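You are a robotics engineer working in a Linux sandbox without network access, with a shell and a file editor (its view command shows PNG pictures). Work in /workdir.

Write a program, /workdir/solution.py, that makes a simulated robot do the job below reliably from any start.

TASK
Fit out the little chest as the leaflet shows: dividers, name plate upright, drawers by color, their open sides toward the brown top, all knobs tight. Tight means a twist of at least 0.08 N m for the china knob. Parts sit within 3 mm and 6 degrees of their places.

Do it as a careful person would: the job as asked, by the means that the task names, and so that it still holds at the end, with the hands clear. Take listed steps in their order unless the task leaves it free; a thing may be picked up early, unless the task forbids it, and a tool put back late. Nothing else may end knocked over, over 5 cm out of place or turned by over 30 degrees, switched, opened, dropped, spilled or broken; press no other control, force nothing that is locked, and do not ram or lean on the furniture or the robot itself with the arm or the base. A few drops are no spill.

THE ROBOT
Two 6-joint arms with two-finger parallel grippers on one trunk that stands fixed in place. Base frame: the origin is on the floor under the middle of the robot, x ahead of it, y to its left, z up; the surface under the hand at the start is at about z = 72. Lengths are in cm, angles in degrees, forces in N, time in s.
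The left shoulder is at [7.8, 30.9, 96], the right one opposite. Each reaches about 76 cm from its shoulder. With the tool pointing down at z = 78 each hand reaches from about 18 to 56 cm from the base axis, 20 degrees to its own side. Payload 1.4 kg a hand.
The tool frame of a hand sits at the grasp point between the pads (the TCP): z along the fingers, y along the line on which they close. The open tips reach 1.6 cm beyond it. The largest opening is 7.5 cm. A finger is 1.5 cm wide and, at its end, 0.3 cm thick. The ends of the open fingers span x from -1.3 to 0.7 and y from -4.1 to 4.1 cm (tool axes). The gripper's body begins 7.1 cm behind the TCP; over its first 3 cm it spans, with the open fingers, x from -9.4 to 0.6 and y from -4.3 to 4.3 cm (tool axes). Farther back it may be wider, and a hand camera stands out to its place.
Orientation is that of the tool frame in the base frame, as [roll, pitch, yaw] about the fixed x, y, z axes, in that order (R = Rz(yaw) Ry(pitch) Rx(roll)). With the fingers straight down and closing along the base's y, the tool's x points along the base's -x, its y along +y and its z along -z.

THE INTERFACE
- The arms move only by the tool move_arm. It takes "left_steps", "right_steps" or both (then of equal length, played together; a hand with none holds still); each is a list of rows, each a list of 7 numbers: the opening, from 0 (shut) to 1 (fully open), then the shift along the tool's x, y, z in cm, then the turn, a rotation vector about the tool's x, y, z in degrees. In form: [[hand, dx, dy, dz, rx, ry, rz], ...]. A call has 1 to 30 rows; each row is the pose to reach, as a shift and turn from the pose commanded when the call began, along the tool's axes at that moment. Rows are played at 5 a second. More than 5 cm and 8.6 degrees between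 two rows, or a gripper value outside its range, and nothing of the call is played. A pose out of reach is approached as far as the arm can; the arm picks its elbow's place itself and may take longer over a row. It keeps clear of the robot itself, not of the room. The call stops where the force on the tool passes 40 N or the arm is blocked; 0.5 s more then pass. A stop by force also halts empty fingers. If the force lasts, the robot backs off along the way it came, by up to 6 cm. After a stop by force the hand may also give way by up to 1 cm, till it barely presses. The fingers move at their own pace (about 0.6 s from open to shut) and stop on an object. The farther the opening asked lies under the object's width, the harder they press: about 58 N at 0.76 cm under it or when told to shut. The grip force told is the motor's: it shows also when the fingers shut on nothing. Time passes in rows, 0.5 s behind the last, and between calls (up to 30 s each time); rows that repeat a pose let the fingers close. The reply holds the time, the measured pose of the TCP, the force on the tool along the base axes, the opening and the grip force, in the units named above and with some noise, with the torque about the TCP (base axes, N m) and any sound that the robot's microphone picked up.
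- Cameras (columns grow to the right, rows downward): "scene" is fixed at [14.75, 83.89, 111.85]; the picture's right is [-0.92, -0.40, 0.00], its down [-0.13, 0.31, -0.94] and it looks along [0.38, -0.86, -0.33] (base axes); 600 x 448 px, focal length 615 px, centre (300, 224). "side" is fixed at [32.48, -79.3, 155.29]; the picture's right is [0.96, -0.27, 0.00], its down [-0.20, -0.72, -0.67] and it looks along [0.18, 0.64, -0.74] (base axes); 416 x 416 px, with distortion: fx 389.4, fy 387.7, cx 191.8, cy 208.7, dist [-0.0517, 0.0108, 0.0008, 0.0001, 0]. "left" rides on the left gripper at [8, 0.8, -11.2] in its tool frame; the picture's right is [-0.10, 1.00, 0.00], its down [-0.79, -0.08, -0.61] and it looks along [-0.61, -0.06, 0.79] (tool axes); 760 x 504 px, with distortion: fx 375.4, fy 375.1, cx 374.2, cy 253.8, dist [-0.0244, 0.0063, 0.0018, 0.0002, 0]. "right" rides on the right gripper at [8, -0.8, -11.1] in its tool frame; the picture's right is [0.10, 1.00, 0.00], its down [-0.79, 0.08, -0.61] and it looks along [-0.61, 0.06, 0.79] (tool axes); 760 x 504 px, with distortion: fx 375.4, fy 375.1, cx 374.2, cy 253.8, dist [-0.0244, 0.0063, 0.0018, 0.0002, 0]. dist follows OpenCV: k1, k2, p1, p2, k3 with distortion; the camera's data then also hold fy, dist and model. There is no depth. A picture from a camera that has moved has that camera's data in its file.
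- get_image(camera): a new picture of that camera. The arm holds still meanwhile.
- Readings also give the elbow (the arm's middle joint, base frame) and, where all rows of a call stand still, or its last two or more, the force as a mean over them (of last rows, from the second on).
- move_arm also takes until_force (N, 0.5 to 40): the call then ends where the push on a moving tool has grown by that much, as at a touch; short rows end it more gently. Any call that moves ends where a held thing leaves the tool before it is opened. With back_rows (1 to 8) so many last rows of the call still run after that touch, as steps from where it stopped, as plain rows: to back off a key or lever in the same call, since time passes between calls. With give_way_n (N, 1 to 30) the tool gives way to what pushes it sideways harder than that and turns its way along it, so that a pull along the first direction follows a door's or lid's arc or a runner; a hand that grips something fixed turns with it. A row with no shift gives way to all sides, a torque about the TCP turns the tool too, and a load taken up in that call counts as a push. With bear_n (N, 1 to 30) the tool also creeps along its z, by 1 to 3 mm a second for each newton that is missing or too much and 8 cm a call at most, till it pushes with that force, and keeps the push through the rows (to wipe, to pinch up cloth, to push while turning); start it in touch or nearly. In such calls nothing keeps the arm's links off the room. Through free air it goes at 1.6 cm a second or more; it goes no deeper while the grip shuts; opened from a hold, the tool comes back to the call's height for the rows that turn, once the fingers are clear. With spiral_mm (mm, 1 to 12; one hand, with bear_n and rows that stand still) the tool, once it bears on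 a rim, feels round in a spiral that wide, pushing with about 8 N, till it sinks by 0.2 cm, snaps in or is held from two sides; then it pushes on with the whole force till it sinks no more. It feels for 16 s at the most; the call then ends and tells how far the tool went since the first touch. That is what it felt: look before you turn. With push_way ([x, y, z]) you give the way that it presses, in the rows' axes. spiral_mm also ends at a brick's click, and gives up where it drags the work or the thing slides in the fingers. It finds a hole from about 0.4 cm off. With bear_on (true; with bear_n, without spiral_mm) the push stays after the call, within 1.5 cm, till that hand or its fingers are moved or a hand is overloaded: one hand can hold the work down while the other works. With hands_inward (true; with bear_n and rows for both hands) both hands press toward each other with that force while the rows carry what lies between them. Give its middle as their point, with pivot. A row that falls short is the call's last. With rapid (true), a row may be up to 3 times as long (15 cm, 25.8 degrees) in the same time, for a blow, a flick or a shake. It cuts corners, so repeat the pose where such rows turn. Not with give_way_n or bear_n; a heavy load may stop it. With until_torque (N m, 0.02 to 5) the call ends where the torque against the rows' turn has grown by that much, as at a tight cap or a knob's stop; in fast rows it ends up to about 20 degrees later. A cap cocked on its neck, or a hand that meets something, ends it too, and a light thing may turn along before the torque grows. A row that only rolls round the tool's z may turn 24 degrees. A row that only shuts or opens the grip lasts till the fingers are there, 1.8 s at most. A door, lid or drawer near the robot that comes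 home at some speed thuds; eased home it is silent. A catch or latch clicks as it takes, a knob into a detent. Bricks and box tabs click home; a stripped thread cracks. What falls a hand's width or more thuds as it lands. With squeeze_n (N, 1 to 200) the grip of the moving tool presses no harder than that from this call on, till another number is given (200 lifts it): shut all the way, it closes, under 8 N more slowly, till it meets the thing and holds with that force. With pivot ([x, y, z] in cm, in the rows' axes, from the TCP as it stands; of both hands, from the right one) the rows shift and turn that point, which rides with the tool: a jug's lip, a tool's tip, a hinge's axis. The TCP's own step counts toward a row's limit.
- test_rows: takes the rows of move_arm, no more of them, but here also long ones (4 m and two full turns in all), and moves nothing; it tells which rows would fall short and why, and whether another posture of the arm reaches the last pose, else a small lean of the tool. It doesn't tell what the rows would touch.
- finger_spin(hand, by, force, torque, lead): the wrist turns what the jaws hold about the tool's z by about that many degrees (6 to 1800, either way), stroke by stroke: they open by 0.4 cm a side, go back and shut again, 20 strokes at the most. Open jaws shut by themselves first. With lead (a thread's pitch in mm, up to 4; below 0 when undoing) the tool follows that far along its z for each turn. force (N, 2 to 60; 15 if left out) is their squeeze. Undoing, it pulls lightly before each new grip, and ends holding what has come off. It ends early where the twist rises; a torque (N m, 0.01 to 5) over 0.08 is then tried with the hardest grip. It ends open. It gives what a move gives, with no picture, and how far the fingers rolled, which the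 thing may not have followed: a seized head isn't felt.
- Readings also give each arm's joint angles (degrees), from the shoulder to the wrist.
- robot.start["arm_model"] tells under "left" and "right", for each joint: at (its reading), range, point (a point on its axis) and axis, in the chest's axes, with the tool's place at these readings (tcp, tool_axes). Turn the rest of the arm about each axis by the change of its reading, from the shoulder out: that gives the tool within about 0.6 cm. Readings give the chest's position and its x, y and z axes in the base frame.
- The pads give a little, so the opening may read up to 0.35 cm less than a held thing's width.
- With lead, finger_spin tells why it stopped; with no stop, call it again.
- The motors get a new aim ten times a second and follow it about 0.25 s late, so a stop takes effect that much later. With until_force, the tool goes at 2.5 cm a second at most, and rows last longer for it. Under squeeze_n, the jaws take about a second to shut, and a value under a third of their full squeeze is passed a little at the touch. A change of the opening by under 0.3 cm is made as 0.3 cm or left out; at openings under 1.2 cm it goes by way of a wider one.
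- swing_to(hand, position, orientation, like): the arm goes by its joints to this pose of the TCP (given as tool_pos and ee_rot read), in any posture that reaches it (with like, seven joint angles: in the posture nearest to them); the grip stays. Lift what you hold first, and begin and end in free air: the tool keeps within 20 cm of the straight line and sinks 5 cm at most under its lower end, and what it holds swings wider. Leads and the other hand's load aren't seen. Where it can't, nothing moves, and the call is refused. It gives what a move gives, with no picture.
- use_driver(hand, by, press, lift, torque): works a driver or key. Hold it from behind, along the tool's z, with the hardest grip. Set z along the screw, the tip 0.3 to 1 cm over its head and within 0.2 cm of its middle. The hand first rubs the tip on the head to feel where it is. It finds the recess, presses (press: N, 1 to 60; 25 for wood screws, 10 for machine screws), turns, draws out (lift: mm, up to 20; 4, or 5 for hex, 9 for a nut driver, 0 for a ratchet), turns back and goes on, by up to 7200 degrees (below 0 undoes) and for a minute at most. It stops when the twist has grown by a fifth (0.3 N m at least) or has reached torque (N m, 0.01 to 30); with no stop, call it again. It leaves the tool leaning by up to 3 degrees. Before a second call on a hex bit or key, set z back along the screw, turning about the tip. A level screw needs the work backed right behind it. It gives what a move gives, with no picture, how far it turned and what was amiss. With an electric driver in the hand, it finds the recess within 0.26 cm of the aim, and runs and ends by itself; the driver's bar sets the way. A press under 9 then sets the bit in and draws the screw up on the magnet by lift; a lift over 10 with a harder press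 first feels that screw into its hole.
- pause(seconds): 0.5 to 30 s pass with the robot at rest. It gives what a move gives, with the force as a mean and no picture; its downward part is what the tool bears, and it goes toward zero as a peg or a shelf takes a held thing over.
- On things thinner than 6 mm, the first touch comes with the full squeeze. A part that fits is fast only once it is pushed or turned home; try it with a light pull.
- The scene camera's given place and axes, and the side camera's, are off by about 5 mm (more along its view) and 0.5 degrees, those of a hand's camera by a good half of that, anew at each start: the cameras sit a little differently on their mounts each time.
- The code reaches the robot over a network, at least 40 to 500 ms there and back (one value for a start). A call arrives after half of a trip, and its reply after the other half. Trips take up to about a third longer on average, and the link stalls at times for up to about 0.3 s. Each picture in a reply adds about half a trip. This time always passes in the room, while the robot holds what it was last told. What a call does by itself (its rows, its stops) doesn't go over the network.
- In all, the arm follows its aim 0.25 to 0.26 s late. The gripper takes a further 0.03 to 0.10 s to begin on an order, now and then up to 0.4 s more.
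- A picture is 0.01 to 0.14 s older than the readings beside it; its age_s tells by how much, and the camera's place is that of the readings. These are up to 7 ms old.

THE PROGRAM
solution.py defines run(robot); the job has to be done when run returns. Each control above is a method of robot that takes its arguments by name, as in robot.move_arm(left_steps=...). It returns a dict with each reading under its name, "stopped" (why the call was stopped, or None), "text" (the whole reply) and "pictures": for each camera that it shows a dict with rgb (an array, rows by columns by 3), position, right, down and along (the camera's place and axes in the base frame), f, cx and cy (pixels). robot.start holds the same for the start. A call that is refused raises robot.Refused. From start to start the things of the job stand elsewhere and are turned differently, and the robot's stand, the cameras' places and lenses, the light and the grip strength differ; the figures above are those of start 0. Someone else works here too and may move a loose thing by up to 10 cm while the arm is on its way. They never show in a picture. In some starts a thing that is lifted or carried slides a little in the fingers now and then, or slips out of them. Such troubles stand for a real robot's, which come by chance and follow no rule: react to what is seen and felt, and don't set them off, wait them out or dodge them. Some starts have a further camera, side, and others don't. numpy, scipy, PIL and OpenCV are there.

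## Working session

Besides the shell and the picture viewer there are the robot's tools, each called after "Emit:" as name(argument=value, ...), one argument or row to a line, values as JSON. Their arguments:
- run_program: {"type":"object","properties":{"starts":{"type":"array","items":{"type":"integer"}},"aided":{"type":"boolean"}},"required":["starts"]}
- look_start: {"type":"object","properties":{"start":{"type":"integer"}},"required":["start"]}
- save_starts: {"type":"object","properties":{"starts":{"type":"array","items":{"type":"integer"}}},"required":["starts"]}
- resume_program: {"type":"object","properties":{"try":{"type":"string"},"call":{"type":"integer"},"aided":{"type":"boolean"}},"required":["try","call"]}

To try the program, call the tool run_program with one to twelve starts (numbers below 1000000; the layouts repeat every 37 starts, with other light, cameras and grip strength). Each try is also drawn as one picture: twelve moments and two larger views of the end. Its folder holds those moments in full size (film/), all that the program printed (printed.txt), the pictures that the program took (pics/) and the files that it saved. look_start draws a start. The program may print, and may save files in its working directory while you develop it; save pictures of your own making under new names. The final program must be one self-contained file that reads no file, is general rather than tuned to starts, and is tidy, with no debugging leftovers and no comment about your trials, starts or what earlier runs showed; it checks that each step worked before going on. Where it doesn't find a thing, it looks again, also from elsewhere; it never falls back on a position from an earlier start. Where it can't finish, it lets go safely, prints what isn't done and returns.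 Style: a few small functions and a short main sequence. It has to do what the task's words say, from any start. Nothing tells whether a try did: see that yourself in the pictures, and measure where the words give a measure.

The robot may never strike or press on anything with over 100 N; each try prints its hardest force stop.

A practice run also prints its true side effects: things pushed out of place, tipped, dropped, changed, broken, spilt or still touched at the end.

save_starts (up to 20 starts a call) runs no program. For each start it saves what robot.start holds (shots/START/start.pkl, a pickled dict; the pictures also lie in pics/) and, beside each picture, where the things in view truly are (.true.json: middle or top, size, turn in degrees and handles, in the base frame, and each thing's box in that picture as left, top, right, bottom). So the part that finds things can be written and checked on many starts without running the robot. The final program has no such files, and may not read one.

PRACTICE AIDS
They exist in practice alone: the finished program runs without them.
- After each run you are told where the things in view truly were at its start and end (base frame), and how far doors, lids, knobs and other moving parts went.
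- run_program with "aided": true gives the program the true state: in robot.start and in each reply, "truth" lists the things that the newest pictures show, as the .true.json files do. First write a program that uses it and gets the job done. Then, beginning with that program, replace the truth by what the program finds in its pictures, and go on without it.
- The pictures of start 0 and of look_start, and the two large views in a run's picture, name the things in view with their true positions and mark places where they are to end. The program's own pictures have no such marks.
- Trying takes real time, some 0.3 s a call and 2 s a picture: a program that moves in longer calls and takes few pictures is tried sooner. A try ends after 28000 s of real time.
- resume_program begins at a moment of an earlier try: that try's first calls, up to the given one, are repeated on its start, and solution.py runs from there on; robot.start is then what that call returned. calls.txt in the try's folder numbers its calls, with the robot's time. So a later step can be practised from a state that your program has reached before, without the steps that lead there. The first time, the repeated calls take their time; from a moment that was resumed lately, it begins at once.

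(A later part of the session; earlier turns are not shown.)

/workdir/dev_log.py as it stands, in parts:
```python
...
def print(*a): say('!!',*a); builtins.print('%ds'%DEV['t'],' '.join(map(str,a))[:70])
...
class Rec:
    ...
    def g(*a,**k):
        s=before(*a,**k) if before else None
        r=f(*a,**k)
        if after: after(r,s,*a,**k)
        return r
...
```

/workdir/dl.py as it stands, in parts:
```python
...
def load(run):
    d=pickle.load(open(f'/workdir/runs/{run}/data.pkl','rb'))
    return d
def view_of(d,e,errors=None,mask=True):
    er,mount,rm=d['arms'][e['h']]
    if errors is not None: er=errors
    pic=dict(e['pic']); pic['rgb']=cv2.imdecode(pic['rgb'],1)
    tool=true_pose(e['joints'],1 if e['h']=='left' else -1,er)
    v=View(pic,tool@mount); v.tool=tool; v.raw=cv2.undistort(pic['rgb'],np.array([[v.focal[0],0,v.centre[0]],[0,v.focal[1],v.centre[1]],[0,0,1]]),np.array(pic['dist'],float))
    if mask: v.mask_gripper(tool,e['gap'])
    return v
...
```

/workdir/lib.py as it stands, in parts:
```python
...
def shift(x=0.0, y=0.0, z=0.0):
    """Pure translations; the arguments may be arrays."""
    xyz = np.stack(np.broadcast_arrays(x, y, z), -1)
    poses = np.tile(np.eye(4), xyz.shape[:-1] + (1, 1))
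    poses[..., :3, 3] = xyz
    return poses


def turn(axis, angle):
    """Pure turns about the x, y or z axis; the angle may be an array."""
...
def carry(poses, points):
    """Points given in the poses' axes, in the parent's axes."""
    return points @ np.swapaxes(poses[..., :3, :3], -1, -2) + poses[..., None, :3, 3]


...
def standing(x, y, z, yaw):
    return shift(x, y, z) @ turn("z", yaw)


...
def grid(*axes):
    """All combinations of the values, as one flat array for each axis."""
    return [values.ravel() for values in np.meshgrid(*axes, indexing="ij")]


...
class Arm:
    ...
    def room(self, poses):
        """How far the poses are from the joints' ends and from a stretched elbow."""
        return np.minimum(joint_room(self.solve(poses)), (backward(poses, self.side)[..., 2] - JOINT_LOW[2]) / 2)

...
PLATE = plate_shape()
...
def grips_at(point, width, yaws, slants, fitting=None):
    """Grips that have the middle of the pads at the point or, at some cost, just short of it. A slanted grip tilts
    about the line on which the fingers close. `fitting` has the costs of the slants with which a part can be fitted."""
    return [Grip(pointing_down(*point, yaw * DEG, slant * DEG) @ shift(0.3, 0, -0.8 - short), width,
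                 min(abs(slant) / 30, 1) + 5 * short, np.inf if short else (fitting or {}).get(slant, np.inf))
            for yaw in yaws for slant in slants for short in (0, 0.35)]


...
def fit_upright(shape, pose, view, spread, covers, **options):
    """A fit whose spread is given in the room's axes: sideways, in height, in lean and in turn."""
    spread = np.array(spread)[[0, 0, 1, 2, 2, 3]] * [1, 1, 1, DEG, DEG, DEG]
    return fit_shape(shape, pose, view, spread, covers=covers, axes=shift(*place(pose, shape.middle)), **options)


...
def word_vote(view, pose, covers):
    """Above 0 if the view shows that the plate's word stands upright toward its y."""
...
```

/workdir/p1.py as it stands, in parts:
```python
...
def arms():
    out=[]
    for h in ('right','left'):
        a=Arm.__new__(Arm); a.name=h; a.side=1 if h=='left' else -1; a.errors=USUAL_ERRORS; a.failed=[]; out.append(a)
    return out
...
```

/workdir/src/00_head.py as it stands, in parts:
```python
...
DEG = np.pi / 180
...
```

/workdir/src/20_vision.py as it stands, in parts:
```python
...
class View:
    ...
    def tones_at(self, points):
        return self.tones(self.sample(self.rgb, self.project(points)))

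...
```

```bash
cd /workdir && cp -r src src_bak4 && cat src/10_geometry.py && sed -n 1,58p src/40_shapes.py
```

```text
# ---------------------------------------------------------------- poses

def shift(x=0.0, y=0.0, z=0.0):
    """Pure translations; the arguments may be arrays."""
    xyz = np.stack(np.broadcast_arrays(x, y, z), -1)
    poses = np.tile(np.eye(4), xyz.shape[:-1] + (1, 1))
    poses[..., :3, 3] = xyz
    return poses


def turn(axis, angle):
    """Pure turns about the x, y or z axis; the angle may be an array."""
    angle = np.asarray(angle, float)
    i, j = {"x": (1, 2), "y": (2, 0), "z": (0, 1)}[axis]
    poses = np.tile(np.eye(4), angle.shape + (1, 1))
    poses[..., i, i] = poses[..., j, j] = np.cos(angle)
    poses[..., j, i] = np.sin(angle)
    poses[..., i, j] = -np.sin(angle)
    return poses


def from_twist(twist):
    """Poses from a shift and a rotation vector."""
    twist = np.asarray(twist, float)
    poses = shift(*twist[..., :3].T)
    poses[..., :3, :3] = Rotation.from_rotvec(twist[..., 3:]).as_matrix()
    return poses


def to_twist(poses):
    return np.concatenate([poses[..., :3, 3], Rotation.from_matrix(poses[..., :3, :3]).as_rotvec()], -1)


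def invert(poses):
    return np.linalg.inv(poses)


def carry(poses, points):
    """Points given in the poses' axes, in the parent's axes."""
    return points @ np.swapaxes(poses[..., :3, :3], -1, -2) + poses[..., None, :3, 3]


def place(poses, point):
    return poses[..., :3, :3] @ np.asarray(point, float) + poses[..., :3, 3]


def norm(vectors):
    return np.linalg.norm(vectors, axis=-1)


def unit(vectors):
    return vectors / (norm(vectors)[..., None] + 1e-12)


def yaw_of(pose):
    return np.arctan2(pose[..., 1, 0], pose[..., 0, 0])


def lean_of(pose):
    return np.arccos(np.clip(pose[..., 2, 2], -1, 1))


def standing(x, y, z, yaw):
    return shift(x, y, z) @ turn("z", yaw)


def pointing_down(x, y, z, yaw=0.0, pitch=0.0):
    """A tool pose; with a positive pitch the fingers point ahead."""
    return standing(x, y, z, yaw) @ turn("y", np.pi - np.asarray(pitch))


def blend(start, end, parts):
    """Poses that lie the given parts of the way from start to end."""
    return start @ from_twist(np.outer(parts, to_twist(invert(start) @ end)))


def grid(*axes):
    """All combinations of the values, as one flat array for each axis."""
    return [values.ravel() for values in np.meshgrid(*axes, indexing="ij")]


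def outside(bounds, points):
    """How far outside a box the points lie."""
    beyond = np.array([np.maximum(low - along, along - high) for low, high, along in zip(*bounds, np.moveaxis(points, -1, 0))])
    return np.sqrt(np.square(np.maximum(beyond, 0)).sum(0)) + np.minimum(beyond.max(0), 0)


def penalty(room, least, enough):
    """A cost that is 0 with enough room, 4 with the least that will do, and infinite below that."""
    return np.where(room < least, np.inf, 4 * (np.maximum(enough - room, 0) / (enough - least)) ** 2)


# ---------------------------------------------------------------- the arm's build

SHOULDER = 2.0
LINKS = np.array([26.38, 25.24, 7.37])
WRIST_TO_TCP = shift(4.4, 0, 16.64)
JOINT_LOW = np.array([-140, -80, 10, -74, -88, -118]) * DEG
JOINT_HIGH = np.array([140, 110, 160, 101, 88, 118]) * DEG
JOINT_FRICTION = np.array([0.3, 1.2, 0.8, 0.5, 0.6, 0.5]) * DEG


def arm_base(side):
    return shift(6, 30 * side, 96)


def forward(joints, side):
    """Tool poses for joint angles: base, shoulder, elbow, wrist pitch, wrist yaw and roll."""
    slopes = np.cumsum(joints[..., 1:4], -1)
    wrist = shift(SHOULDER + np.sin(slopes) @ LINKS, 0, np.cos(slopes) @ LINKS)
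    hand = turn("y", slopes[..., 2]) @ turn("x", joints[..., 4]) @ turn("z", joints[..., 5])
    return arm_base(side) @ turn("z", joints[..., 0]) @ wrist @ hand @ WRIST_TO_TCP


def backward(poses, side):
    """Joint angles for tool poses. Out of reach, the elbow's angle is negative."""
    wrist = invert(arm_base(side)) @ poses @ invert(WRIST_TO_TCP)
    base = np.arctan2(wrist[..., 1, 3], wrist[..., 0, 3])
    wrist = turn("z", -base) @ wrist
    slope = np.pi - np.arctan2(wrist[..., 0, 2], -wrist[..., 2, 2])
    out = wrist[..., 0, 3] - SHOULDER - LINKS[2] * np.sin(slope)
    up = wrist[..., 2, 3] - LINKS[2] * np.cos(slope)
    bend = (out ** 2 + up ** 2 - LINKS[0] ** 2 - LINKS[1] ** 2) / (2 * LINKS[0] * LINKS[1])
    elbow = np.where(bend > 1, 1 - bend, np.arccos(np.clip(bend, -1, 1)))
    shoulder = np.arctan2(out, up) - np.arctan2(LINKS[1] * np.sin(elbow), LINKS[0] + LINKS[1] * np.cos(elbow))
    side_turn = -np.arcsin(np.clip(wrist[..., 1, 2], -1, 1))
    roll = np.arctan2(wrist[..., 1, 0], wrist[..., 1, 1])
    return np.stack([base, shoulder, elbow, slope - shoulder - elbow, side_turn, roll], -1)


def joint_room(joints):
    """How far the nearest joint is from its end."""
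    return np.minimum(joints - JOINT_LOW, JOINT_HIGH - joints).min(-1)


def joint_levers(joints):
    """The lever of the hand's weight at the shoulder, the elbow and the wrist."""
    slopes = np.cumsum(joints[..., 1:4], -1)
    reaches = np.sin(slopes) * (LINKS + [0, 0, 3])
    return np.cumsum(reaches[..., ::-1], -1)[..., ::-1]


# ---------------------------------------------------------------- the things' shapes

RIM = 5.2
FLOOR = 0.6
CELL_X, CELL_Y = 5.9, 5.1


def rectangle(x0, x1, y0, y1, z):
    return [(x0, y0, z), (x1, y0, z), (x1, y1, z), (x0, y1, z), (x0, y0, z)]


def circle(x, y, z, radius, corners=12):
    radius /= np.cos(np.pi / corners)
    return [(x + radius * np.cos(a), y + radius * np.sin(a), z) for a in np.linspace(0, 2 * np.pi, corners + 1)]


def chest_shape():
    """The chest lies on its back; the origin is under the middle of its cavity, y points to the brown top."""
    lines = [rectangle(-9.8, 9.8, -6.05, 8.25, RIM), rectangle(-10.4, 10.4, 8.3, 9.15, 5.8)]
    boxes = [[(-9.8, -7.65, 0), (9.8, 8.25, FLOOR)], [(-10.4, 8.3, 0), (10.4, 9.15, 5.8)],
             [(-9.8, -6.05, 0), (9.8, -5.15, RIM)], [(-9.8, 5.15, 0), (9.8, 8.25, RIM)]]
    for side in (-1, 1):
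        boxes.append([(side * 8.9, -6.05, 0), (side * 9.8, 8.25, RIM)])
        lines += [[(side * 9.8, -6.05, 0), (side * 9.8, -6.05, RIM)], [(side * 10.4, 9.15, 0), (side * 10.4, 9.15, 5.8)]]
        for a, b in ((-4.85, -0.31), (0.31, 4.85)):
            boxes.append([(side * 8.6, a, 0), (side * 9.8, b, RIM)])
            lines += [[(side * 8.6, a, z), (side * 8.6, b, z)] for z in (FLOOR, RIM)]
        for a, b in ((-8.6, -3.26), (-2.64, 2.64), (3.26, 8.6)):
            boxes.append([(a, side * 4.85, 0), (b, side * 5.85, RIM)])
            lines += [[(a, side * 4.85, z), (b, side * 4.85, z)] for z in (FLOOR, RIM)]
        grooves = [(side * 8.6, y) for y in (-0.31, 0.31)] + [(x, side * 4.85) for x in (-3.26, -2.64, 2.64, 3.26)]
        lines += [[(x, y, FLOOR), (x, y, RIM)] for x, y in grooves]
    return Shape(lines, boxes, step=0.3)


def divider_shape(half, notches, notches_up):
    """A divider stands on its origin's level and runs along x. The short edges across it count manifold,
    as they alone place it when it is seen edge-on."""
    edge, other = (4.4, 0) if notches_up else (0, 4.4)
    outline = [(-half, other), (-half, edge)]
    for x in notches:
        outline += [(x - 0.31, edge), (x - 0.31, 2.2), (x + 0.31, 2.2), (x + 0.31, edge)]
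    outline += [(half, edge), (half, other), (-half, other)]
    lines = [[(x, y, z) for x, z in outline] for y in (-0.25, 0.25)]
    lines += 5 * [[(x, -0.2, z), (x, 0.2, z)] for x, z in outline[:-1]]
    ends = np.array([x for x, z in outline if z == edge]).reshape(-1, 2)
    boxes = [[(-half, -0.25, 2.2), (half, 0.25, other)]] + [[(a, -0.25, edge), (b, 0.25, other)] for a, b in ends]
    return Shape(lines, boxes, step=0.2)


def plate_shape():
    """The plate's origin is under its middle, y points to the top of its word."""
    lines = [line for z in (0.02, 1.0) for side in (-1, 1)
             for line in ([(-2.5, side, z), (2.5, side, z)], [(2.7 * side, -0.8, z), (2.7 * side, 0.8, z)])]
    lines += [circle(x, 0, 1, 0.29, 8) for x in (-2.1, 2.1)]
    return Shape(lines, [[(-2.7, -1, 0), (2.7, 1, 1)]], step=0.15)
```

```bash
cd /workdir && grep -n "resting" src/*.py && cat > w1.py <<'E'
from dl import *
import re,glob
for run in sorted(glob.glob('runs/03[89]_*/data.pkl')):
    d=load(run[5:-9])
    for i,e in enumerate(d['log']):
        for n,p in e['fits']:
            if n=='PLATE' and e['gap']<.5:
                v=view_of(d,e); p=fit_upright(PLATE,p,v,(0.3,0.2,2,2),[]).pose
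                y, x = grid(np.arange(11.5, -12, -1) * 0.05, np.arange(-37.5, 38) * 0.05)
                t=v.tones_at(carry(p,np.c_[x,y,np.ones_like(x)]))[:,0].reshape(24,76); t=t-t.mean(1,keepdims=True)
                print(run,i,'%.2f %.3f %.3f'%(word_vote(v,p,[]),t[:,8:-8].std(),t[:2,8:-8].std()))
E
python w1.py; cat > o13.py <<'E'
from p1 import *
A=arms()[::-1]  # left gives, right takes
for half in (5.1,8.85):
  face=grips_at((-half+2.6,0,3.2),.5,[0],[0])[0].pose
  edges=[shift(half-1.1,0,2.2)@turn('x',-90*DEG)@g.pose for g in grips_at((0,0,.6),4.4,(0,180),[0])[::2]]
  x,y,z,yaw,t=grid([34,38,42,46],[-12,-6,0,6],[82,85],np.arange(-20,100,15),[20,30,40,50])
  P=standing(x,y,z,yaw*DEG)@turn('x',t*DEG)
  r=np.min([A[0].room(P@e@shift(z=k)) for e in edges for k in(0,-5)]+[A[1].room(P@face@shift(z=k)) for k in (0,-6)],0)/DEG
  for tt in (20,30,40,50):
    j=np.argsort(-np.where(t==tt,r,-99))[:3]; print(half,[(x[i],y[i],z[i],yaw[i],t[i],round(r[i])) for i in j])
E
python o13.py | sed 's/np.int64//g'
```

```text
src/45_parts.py:28:    def resting(self):
src/45_parts.py:45:        return self.kind.resting if self.seat is None else self.kind.shape
src/60_find.py:83:    shape = kind.resting
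src/60_find.py:94:    covers, shape = bench.covers(), kind.resting
runs/038_start100/data.pkl 71 -2.32 0.164 0.063
runs/038_start100/data.pkl 72 -2.50 0.158 0.084
runs/038_start100/data.pkl 77 -1.99 0.150 0.037
runs/038_start100/data.pkl 78 -1.47 0.138 0.073
runs/038_start102/data.pkl 86 -1.64 0.129 0.019
runs/038_start102/data.pkl 87 -2.28 0.157 0.012
runs/038_start104/data.pkl 71 1.45 0.186 0.069
runs/038_start104/data.pkl 72 2.50 0.169 0.040
runs/038_start106/data.pkl 75 -1.95 0.132 0.024
runs/038_start106/data.pkl 76 -2.42 0.175 0.058
runs/038_start106/data.pkl 80 -1.16 0.015 0.013
runs/038_start106/data.pkl 81 -1.01 0.012 0.012
runs/038_start106/data.pkl 82 -1.95 0.098 0.008
runs/038_start106/data.pkl 83 -2.27 0.145 0.009
runs/038_start106/data.pkl 88 1.99 0.139 0.045
runs/038_start106/data.pkl 89 1.87 0.158 0.064
runs/038_start108/data.pkl 102 2.21 0.172 0.033
runs/038_start108/data.pkl 103 2.33 0.157 0.010
runs/038_start109/data.pkl 78 2.03 0.168 0.011
runs/038_start109/data.pkl 79 2.24 0.155 0.043
runs/038_start78/data.pkl 80 -2.04 0.157 0.036
runs/038_start78/data.pkl 81 -1.57 0.168 0.102
runs/038_start78/data.pkl 86 -1.92 0.172 0.028
runs/038_start78/data.pkl 87 -2.35 0.154 0.034
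runs/038_start85/data.pkl 93 -1.98 0.154 0.031
runs/038_start85/data.pkl 94 -2.43 0.154 0.037
runs/038_start85/data.pkl 99 1.79 0.142 0.026
runs/038_start85/data.pkl 100 2.46 0.153 0.073
runs/039_start89/data.pkl 83 -2.00 0.164 0.009
runs/039_start89/data.pkl 84 -1.79 0.157 0.055
5.1 [((34), (-12), (82), (25), (20), 20), ((38), (-12), (82), (25), (20), 20), ((38), (-6), (82), (25), (20), 18)]
5.1 [((34), (-12), (82), (25), (30), 21), ((34), (-6), (82), (25), (30), 18), ((34), (-6), (85), (25), (30), 18)]
5.1 [((34), (-12), (82), (25), (40), 17), ((34), (-6), (82), (25), (40), 16), ((34), (-6), (85), (25), (40), 16)]
5.1 [((34), (-6), (82), (25), (50), 15), ((34), (-6), (85), (25), (50), 13), ((38), (-6), (82), (25), (50), 11)]
8.85 [((34), (-12), (82), (25), (20), 21), ((38), (-12), (82), (25), (20), 19), ((34), (-12), (85), (25), (20), 19)]
8.85 [((34), (-12), (82), (25), (30), 19), ((34), (-12), (85), (25), (30), 17), ((34), (-6), (82), (40), (30), 17)]
8.85 [((34), (-12), (82), (25), (40), 17), ((34), (0), (82), (40), (40), 15), ((38), (-12), (82), (25), (40), 14)]
8.85 [((34), (-12), (82), (25), (50), 13), ((34), (6), (82), (40), (50), 11), ((34), (-6), (82), (25), (50), 10)]
```

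```bash
cd /workdir && wc -l src/* && cat src/00_head* src/10_geometry* src/20_vision*
```

```text
   26 src/00_head.py
  142 src/10_geometry.py
  273 src/20_vision.py
  159 src/30_arm.py
  134 src/40_shapes.py
  118 src/45_parts.py
  134 src/50_calibrate.py
   60 src/55_bench.py
  172 src/60_find.py
  197 src/70_plan.py
  167 src/75_look.py
  240 src/80_handle.py
  189 src/85_fit.py
   81 src/90_main.py
 2092 total
"""Fits out the little color chest: dividers, name plate, drawers and knobs.

Lengths are in cm and angles in radians; a pose is a 4 x 4 matrix in the base frame.
"""
import contextlib
import copy
import itertools
from collections.abc import Callable
from dataclasses import dataclass
from functools import cache, lru_cache

import cv2
import numpy as np
from scipy.optimize import least_squares
from scipy.spatial import ConvexHull
from scipy.spatial.transform import Rotation

DEG = np.pi / 180
TABLE = 72.0
BOARD = 72.9


class Trouble(Exception):
    """A step didn't work."""


# ---------------------------------------------------------------- poses

def shift(x=0.0, y=0.0, z=0.0):
    """Pure translations; the arguments may be arrays."""
    xyz = np.stack(np.broadcast_arrays(x, y, z), -1)
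    poses = np.tile(np.eye(4), xyz.shape[:-1] + (1, 1))
    poses[..., :3, 3] = xyz
    return poses


def turn(axis, angle):
    """Pure turns about the x, y or z axis; the angle may be an array."""
    angle = np.asarray(angle, float)
    i, j = {"x": (1, 2), "y": (2, 0), "z": (0, 1)}[axis]
    poses = np.tile(np.eye(4), angle.shape + (1, 1))
    poses[..., i, i] = poses[..., j, j] = np.cos(angle)
    poses[..., j, i] = np.sin(angle)
    poses[..., i, j] = -np.sin(angle)
    return poses


def from_twist(twist):
    """Poses from a shift and a rotation vector."""
    twist = np.asarray(twist, float)
    poses = shift(*twist[..., :3].T)
    poses[..., :3, :3] = Rotation.from_rotvec(twist[..., 3:]).as_matrix()
    return poses


def to_twist(poses):
    return np.concatenate([poses[..., :3, 3], Rotation.from_matrix(poses[..., :3, :3]).as_rotvec()], -1)


def invert(poses):
    return np.linalg.inv(poses)


def carry(poses, points):
    """Points given in the poses' axes, in the parent's axes."""
    return points @ np.swapaxes(poses[..., :3, :3], -1, -2) + poses[..., None, :3, 3]


def place(poses, point):
    return poses[..., :3, :3] @ np.asarray(point, float) + poses[..., :3, 3]


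def norm(vectors):
    return np.linalg.norm(vectors, axis=-1)


def unit(vectors):
    return vectors / (norm(vectors)[..., None] + 1e-12)


def yaw_of(pose):
    return np.arctan2(pose[..., 1, 0], pose[..., 0, 0])


def lean_of(pose):
    return np.arccos(np.clip(pose[..., 2, 2], -1, 1))


def standing(x, y, z, yaw):
    return shift(x, y, z) @ turn("z", yaw)


def pointing_down(x, y, z, yaw=0.0, pitch=0.0):
    """A tool pose; with a positive pitch the fingers point ahead."""
    return standing(x, y, z, yaw) @ turn("y", np.pi - np.asarray(pitch))


def blend(start, end, parts):
    """Poses that lie the given parts of the way from start to end."""
    return start @ from_twist(np.outer(parts, to_twist(invert(start) @ end)))


def grid(*axes):
    """All combinations of the values, as one flat array for each axis."""
    return [values.ravel() for values in np.meshgrid(*axes, indexing="ij")]


def outside(bounds, points):
    """How far outside a box the points lie."""
    beyond = np.array([np.maximum(low - along, along - high) for low, high, along in zip(*bounds, np.moveaxis(points, -1, 0))])
    return np.sqrt(np.square(np.maximum(beyond, 0)).sum(0)) + np.minimum(beyond.max(0), 0)


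def penalty(room, least, enough):
    """A cost that is 0 with enough room, 4 with the least that will do, and infinite below that."""
    return np.where(room < least, np.inf, 4 * (np.maximum(enough - room, 0) / (enough - least)) ** 2)


# ---------------------------------------------------------------- the arm's build

SHOULDER = 2.0
LINKS = np.array([26.38, 25.24, 7.37])
WRIST_TO_TCP = shift(4.4, 0, 16.64)
JOINT_LOW = np.array([-140, -80, 10, -74, -88, -118]) * DEG
JOINT_HIGH = np.array([140, 110, 160, 101, 88, 118]) * DEG
JOINT_FRICTION = np.array([0.3, 1.2, 0.8, 0.5, 0.6, 0.5]) * DEG


def arm_base(side):
    return shift(6, 30 * side, 96)


def forward(joints, side):
    """Tool poses for joint angles: base, shoulder, elbow, wrist pitch, wrist yaw and roll."""
    slopes = np.cumsum(joints[..., 1:4], -1)
    wrist = shift(SHOULDER + np.sin(slopes) @ LINKS, 0, np.cos(slopes) @ LINKS)
    hand = turn("y", slopes[..., 2]) @ turn("x", joints[..., 4]) @ turn("z", joints[..., 5])
    return arm_base(side) @ turn("z", joints[..., 0]) @ wrist @ hand @ WRIST_TO_TCP


def backward(poses, side):
    """Joint angles for tool poses. Out of reach, the elbow's angle is negative."""
    wrist = invert(arm_base(side)) @ poses @ invert(WRIST_TO_TCP)
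    base = np.arctan2(wrist[..., 1, 3], wrist[..., 0, 3])
    wrist = turn("z", -base) @ wrist
    slope = np.pi - np.arctan2(wrist[..., 0, 2], -wrist[..., 2, 2])
    out = wrist[..., 0, 3] - SHOULDER - LINKS[2] * np.sin(slope)
    up = wrist[..., 2, 3] - LINKS[2] * np.cos(slope)
    bend = (out ** 2 + up ** 2 - LINKS[0] ** 2 - LINKS[1] ** 2) / (2 * LINKS[0] * LINKS[1])
    elbow = np.where(bend > 1, 1 - bend, np.arccos(np.clip(bend, -1, 1)))
    shoulder = np.arctan2(out, up) - np.arctan2(LINKS[1] * np.sin(elbow), LINKS[0] + LINKS[1] * np.cos(elbow))
    side_turn = -np.arcsin(np.clip(wrist[..., 1, 2], -1, 1))
    roll = np.arctan2(wrist[..., 1, 0], wrist[..., 1, 1])
    return np.stack([base, shoulder, elbow, slope - shoulder - elbow, side_turn, roll], -1)


def joint_room(joints):
    """How far the nearest joint is from its end."""
    return np.minimum(joints - JOINT_LOW, JOINT_HIGH - joints).min(-1)


def joint_levers(joints):
    """The lever of the hand's weight at the shoulder, the elbow and the wrist."""
    slopes = np.cumsum(joints[..., 1:4], -1)
    reaches = np.sin(slopes) * (LINKS + [0, 0, 3])
    return np.cumsum(reaches[..., ::-1], -1)[..., ::-1]


# ---------------------------------------------------------------- pictures and edge fitting

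NO_BOXES = np.zeros((0, 2, 3))
COLOR_AXES = np.float32([[1 / 3, 1, 0.5], [1 / 3, -1, 0.5], [1 / 3, 0, -1]])
PAINT_SPREAD = np.float32([0.25, 0.06, 0.08])
FINGER_OUTSIDE = np.array([[0.61, 0.295, 1.45], [0.61, 0.75, -1.1], [0.61, 1.21, -2.2], [0.61, 2.134, -4.4]])
FINGER_INSIDE = np.array([[0.3, 0.01, 1.65], [-0.514, 0.01, 1.6], [-1.144, 0.0, 0.9], [-1.929, 0.01, 0.0],
                          [-3.113, 0.095, -1.3], [-4.366, 0.178, -2.7]])
FINGER_TIP = np.array([[0.61, 0.05, 1.56], [0.61, 0.16, 1.56]])


def on_finger(points, side, gap):
    return (np.asarray(points) + [0, gap / 2, 0]) * [1, side, 1]


class Shape:
    """Points along a thing's edges with the pieces of edge they stand for, and boxes that fill it, in its own axes."""

    def __init__(self, lines, boxes=NO_BOXES, step=0.25):
        points, tangents = [], []
        for line in lines:
            for a, b in itertools.pairwise(np.array(line, float)):
                count = max(1, round(norm(b - a) / step))
                points.append(a + np.outer((np.arange(count) + 0.5) / count, b - a))
                tangents.append(np.tile((b - a) / count, (count, 1)))
        self.points, self.tangents = np.vstack(points), np.vstack(tangents)
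        self.boxes = np.sort(np.array(boxes, float), axis=1)
        low, high = self.points.min(0), self.points.max(0)
        self.middle, self.radius = (low + high) / 2, norm(high - low) / 2

    @property
    def bounds(self):
        return np.array([self.boxes[:, 0].min(0), self.boxes[:, 1].max(0)])

    @property
    def corners(self):
        return np.c_[*grid(*self.bounds.T)]

    def edges(self, eye):
        """The edge points that the thing itself doesn't hide from the eye, and their pieces of edge."""
        seen = ~behind(self.points, eye, self.boxes)
        return self.points[seen], self.tangents[seen]


def behind(points, eye, boxes):
    """Which points one of the boxes hides from the eye."""
    enter, leave = 0.0, 1.0
    for axis in range(3):
        ray = eye[axis] - points[:, axis] + 1e-9
        first = (boxes[:, :1, axis] + 0.01 - points[:, axis]) / ray
        second = (boxes[:, 1:, axis] - 0.01 - points[:, axis]) / ray
        enter, leave = np.maximum(enter, np.minimum(first, second)), np.minimum(leave, np.maximum(first, second))
    return (leave > enter).any(0)


def uncovered(points, eye, covers):
    """Which points lie behind none of the covers, which are pairs of a pose and boxes."""
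    seen = np.ones(len(points), bool)
    for pose, boxes in covers:
        local = carry(invert(pose), np.vstack([points, eye]))
        seen &= ~behind(local[:-1], local[-1], boxes)
    return seen


def finger_shape(gap, step=0.15):
    lines = [on_finger(line, side, gap) for side in (-1, 1) for line in (FINGER_OUTSIDE, FINGER_INSIDE, FINGER_TIP)]
    return Shape(lines, step=step)


class View:
    """A picture without distortion, the camera's pose, and the mask of what the gripper leaves free."""

    def __init__(self, picture, camera, white=0.0):
        self.focal = np.array([picture["f"], picture.get("fy", picture["f"])])
        self.centre = np.array([picture["cx"], picture["cy"]])
        lens = np.c_[np.r_[np.diag(self.focal), [[0, 0]]], [*self.centre, 1]]
        bend = np.array(picture.get("dist", np.zeros(5)), float)
        self.straight = cv2.undistort(np.ascontiguousarray(picture["rgb"]), lens, bend)
        self.free = cv2.erode((self.straight.max(2) > 0).astype(np.uint8), np.ones((7, 7)), borderValue=0)
        self.camera, self.white = camera, white

    @property
    @lru_cache(maxsize=5)
    def rgb(self):
        return cv2.GaussianBlur(self.straight.astype(np.float32), (0, 0), 0.6)

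    def mask_gripper(self, tool, gap):
        root = [[0.61, 2.7, -5.3], [0.61, 2.8, -7.5], [0.61, 0, -7.5], [-8.6, 0.3, -7.5]]
        finger = np.vstack([FINGER_TIP, FINGER_OUTSIDE, root, FINGER_INSIDE[::-1]])
        body = [[0.8, -7, -6.1], [0.8, 7, -6.1], [2, 7, -10.5], [2, -7, -10.5]]
        hidden = np.zeros_like(self.free)
        for outline in (on_finger(finger, -1, gap), on_finger(finger, 1, gap), np.array(body)):
            cv2.fillPoly(hidden, [self.project(carry(tool, outline)).round().astype(np.int32)], 1)
        self.free[cv2.dilate(hidden, np.ones((7, 7))) > 0] = 0

    @property
    def eye(self):
        return self.camera[:3, 3]

    def tones(self, rgb):
        """Brightness, redness and yellowness on a log scale, as against the table's."""
        return np.log(rgb + 8) @ COLOR_AXES - np.float32(self.white)

    def tones_at(self, points):
        return self.tones(self.sample(self.rgb, self.project(points)))

    def likeness(self, paint):
        """How much more each pixel is like the paint than like the table, from 0 to 1."""
        tones = self.tones(self.rgb)
        like, like_table = (np.exp(-0.5 * np.square(one / PAINT_SPREAD).sum(2)) for one in (tones - np.float32(paint), tones))
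        return np.maximum(like - like_table, 0) * self.free

    def project(self, points):
        local = (points - self.eye) @ self.camera[:3, :3]
        return local[..., :2] / np.maximum(local[..., 2:], 0.5) * self.focal + self.centre

    def on_level(self, pixels, height):
        """The points at a height that the pixels show."""
        flat = (pixels - self.centre) / self.focal
        rays = np.concatenate([flat, np.ones_like(flat[..., :1])], -1) @ self.camera[:3, :3].T
        return self.eye + rays * (height - self.eye[2]) / np.minimum(rays[..., 2:], -1e-3)

    def sample(self, image, pixels):
        """The image's values at an array of pixels; zero outside the picture."""
        rows = np.asarray(pixels, np.float32).reshape(-1, 2)
        padded = np.resize(rows, (len(rows) // 1024 + 1, 1024, 2))
        values = cv2.remap(image, padded, None, cv2.INTER_LINEAR)
        return values.reshape(-1, *image.shape[2:])[:len(rows)].reshape(pixels.shape[:-1] + image.shape[2:])

    def shows(self, points, covers=()):
        return (self.sample(self.free, self.project(points)) > 0) & uncovered(points, self.eye, covers)

    def find_edges(self, points, tangents, reach):
        """Across each point: the normal, the pixel of the likeliest edge within reach, how clear that edge is,
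        and the point's share of the outline."""
        pixels = self.project(points)
        pieces = self.project(points + tangents) - pixels
        along = unit(pieces)
        normals = along[:, ::-1] * [-1, 1]
        offsets = np.arange(-reach - 1, reach + 1.1, 0.5)
        across = pixels[:, None] + normals[:, None] * offsets[:, None]
        profile = sum(self.sample(self.rgb, across + step * along[:, None]) for step in (-1, 0, 1)) / 3
        slope = norm(profile[:, 2:] - profile[:, :-2])
        before, here, after = slope[:, :-2], slope[:, 1:-1], slope[:, 2:]
        peaks = (here > before) & (here >= after) & (here > 3) & (self.sample(self.free, across[:, 2:-2]) > 0)
        places = offsets[2:-2] + 0.25 * peaks * (before - after) / np.where(peaks, before - 2 * here + after, -1)
        merit = peaks * np.minimum(here, 25) * np.exp(-0.5 * (places / (0.6 * reach)) ** 2)
        best = np.arange(len(points)), merit.argmax(1)
        clear = peaks[best] * np.minimum(here[best] / 14, 1)
        return normals, pixels + normals * places[best][:, None], clear, np.minimum(norm(pieces) / 4, 2)

    @lru_cache(maxsize=4)
    def edge_maps(self, shrink):
        """Of the shrunk picture, for each of 8 directions: how well an edge that runs this way shows nearby."""
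        small, free = (cv2.resize(image, None, fx=1 / shrink, fy=1 / shrink, interpolation=cv2.INTER_AREA)
                       for image in (np.sqrt(self.rgb + 10), self.free.astype(np.float32)))
        slope = cv2.Sobel(small, -1, 1, 0) + 1j * cv2.Sobel(small, -1, 0, 1)
        doubled = (slope ** 2).sum(2)
        size, angle = np.sqrt(abs(doubled)), np.angle(doubled)
        strength = np.minimum(size / 4, 1) * size / (cv2.dilate(size, np.ones((3, 3))) + 0.01) * (free > 0.99)
        maps = []
        for way in range(8):
            match = np.maximum(-np.cos(angle - way * np.pi / 4), 0) ** 4
            near = cv2.GaussianBlur(cv2.dilate((strength * match).astype(np.float32), np.ones((3, 3))), (0, 0), 1.0)
            maps.append(np.pad((near - 0.6 * cv2.blur(near, (21, 21)) - 0.1) * free, 1).astype(np.float16))
        return np.array(maps)


def scan(shape, pose, view, radius, covers=()):
    """Slides a shape over the view, by a radius in cm at most. Gives its best score and the pose that has it."""
    middle = place(pose, shape.middle)
    scale = view.focal[0] / max((middle - view.eye) @ view.camera[:3, 2], 5)
    shrink = int(np.clip(shape.radius * scale / 28 + 0.5, 1, 6))
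    maps = view.edge_maps(shrink)
    points, tangents = shape.edges(place(invert(pose), view.eye))
    seen = uncovered(carry(pose, points), view.eye, covers)
    points, tangents = carry(pose, points[seen]), tangents[seen] @ pose[:3, :3].T
    pixels = view.project(points)
    along = view.project(points + tangents) - pixels
    ways = np.round(np.arctan2(along[:, 1], along[:, 0]) * 8 / np.pi).astype(int) % 8
    reach = int(radius * scale / shrink / 2) + 1
    steps = 2 * np.arange(-reach, reach + 1)
    columns, rows = np.round((pixels.T + 0.5) / shrink + 0.5).astype(int)[:, :, None] + steps
    looked_up = maps[ways[:, None, None], rows.clip(0, maps.shape[1] - 1)[:, :, None],
                     columns.clip(0, maps.shape[2] - 1)[:, None]]
    scores = np.tensordot(norm(along), looked_up, 1) / (norm(along).sum() + 1)
    row, column = np.unravel_index(scores.argmax(), scores.shape)
    moved = view.on_level(view.project(middle) + shrink * steps[[column, row]], middle[2])
    return scores.max(), shift(*moved - middle) @ pose


@dataclass
class Fit:
    pose: np.ndarray
    quality: float
    count: float
    strain: float = 0.0

    @property
    def evidence(self):
        return (self.quality - 0.4) * self.count - self.strain


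def match_edges(shape, frame, inner, view, reach, covers):
    """The shape's visible edge points in the frame's axes, and the edges that the view has near them."""
    pose = frame @ inner
    points, tangents = shape.edges(place(invert(pose), view.eye))
    seen = view.shows(carry(pose, points), covers)
    found = view.find_edges(carry(pose, points[seen]), tangents[seen] @ pose[:3, :3].T, reach)
    return view, carry(inner, points[seen]), *found


def edge_errors(frame, view, points, normals, targets):
    """How far the edges lie from the projected points, and how that changes with a twist of the frame."""
    to_camera = invert(view.camera) @ frame
    local = carry(to_camera, points)
    pull = normals * view.focal / local[:, 2:]
    pull = np.c_[pull, -(pull * local[:, :2]).sum(1) / local[:, 2]] @ to_camera[:3, :3]
    return ((targets - view.project(carry(frame, points))) * normals).sum(1), np.c_[pull, np.cross(points, pull)]


def fit_shape(shape, pose, view, spread, reaches=(8, 5, 3, 2), covers=(), anchor=None, axes=None):
    """Moves a shape onto the edges in a view. The spread tells how far it may lie from the anchor,
    along and about the given axes. Both are the first pose unless they are given."""
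    anchor = pose if anchor is None else anchor
    axes = anchor if axes is None else axes
    inner = invert(axes) @ anchor
    frame = pose @ invert(inner)
    stiffness = np.diag(1 / np.square(spread))
    for reach in reaches:
        *match, clear, shares = match_edges(shape, frame, inner, view, reach, covers)
        if shares.sum() < 6:
            return Fit(pose, 0.0, 0)
        for _ in range(2):
            errors, slopes = edge_errors(frame, *match)
            weighted = slopes.T * clear * shares / (1 + (4 * errors / reach) ** 2)
            back = stiffness @ to_twist(invert(frame) @ axes)
            frame = frame @ from_twist(np.linalg.solve(weighted @ slopes + stiffness, weighted @ errors + back))
    strain = np.square(to_twist(invert(axes) @ frame) / spread).sum() / 2
    return Fit(frame @ inner, np.average(clear * (abs(errors) < 1), weights=shares), shares.sum(), strain)


def best_fit(shape, poses, view, spread, tries=20, **options):
    """The best fit from the poses, and from chance poses near the best one while that isn't clear."""
    options.setdefault("anchor", poses[0])
    best = max((fit_shape(shape, pose, view, spread, **options) for pose in poses), key=lambda fit: fit.evidence)
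    chance = np.random.default_rng(0)
    for _ in range(tries):
        if best.quality > 0.92:
            break
        centre = shift(*place(best.pose, shape.middle))
        steps = chance.normal(size=7)
        sight = centre[:3, 3] - view.eye
        twist = np.r_[norm(sight) * 0.007 * steps[:3] + sight * 0.03 * steps[3], np.median(spread[3:]) * steps[4:] / 2]
        fit = fit_shape(shape, centre @ from_twist(twist) @ invert(centre) @ best.pose, view, spread, **options)
        best = max(best, fit, key=lambda fit: fit.evidence)
    return best


def table_color(views):
    """The commonest color in the views."""
    colors = np.vstack([view.tones(view.rgb[::4, ::4][view.free[::4, ::4] > 0]) + view.white for view in views])
    common = np.median(colors, 0)
    for _ in range(6):
        common = colors[norm((colors - common) / PAINT_SPREAD) < 1].mean(0)
    return common


def loose(cm, degrees):
    """A spread that is the same along all axes."""
    return np.array([cm] * 3 + [degrees * DEG] * 3)
```

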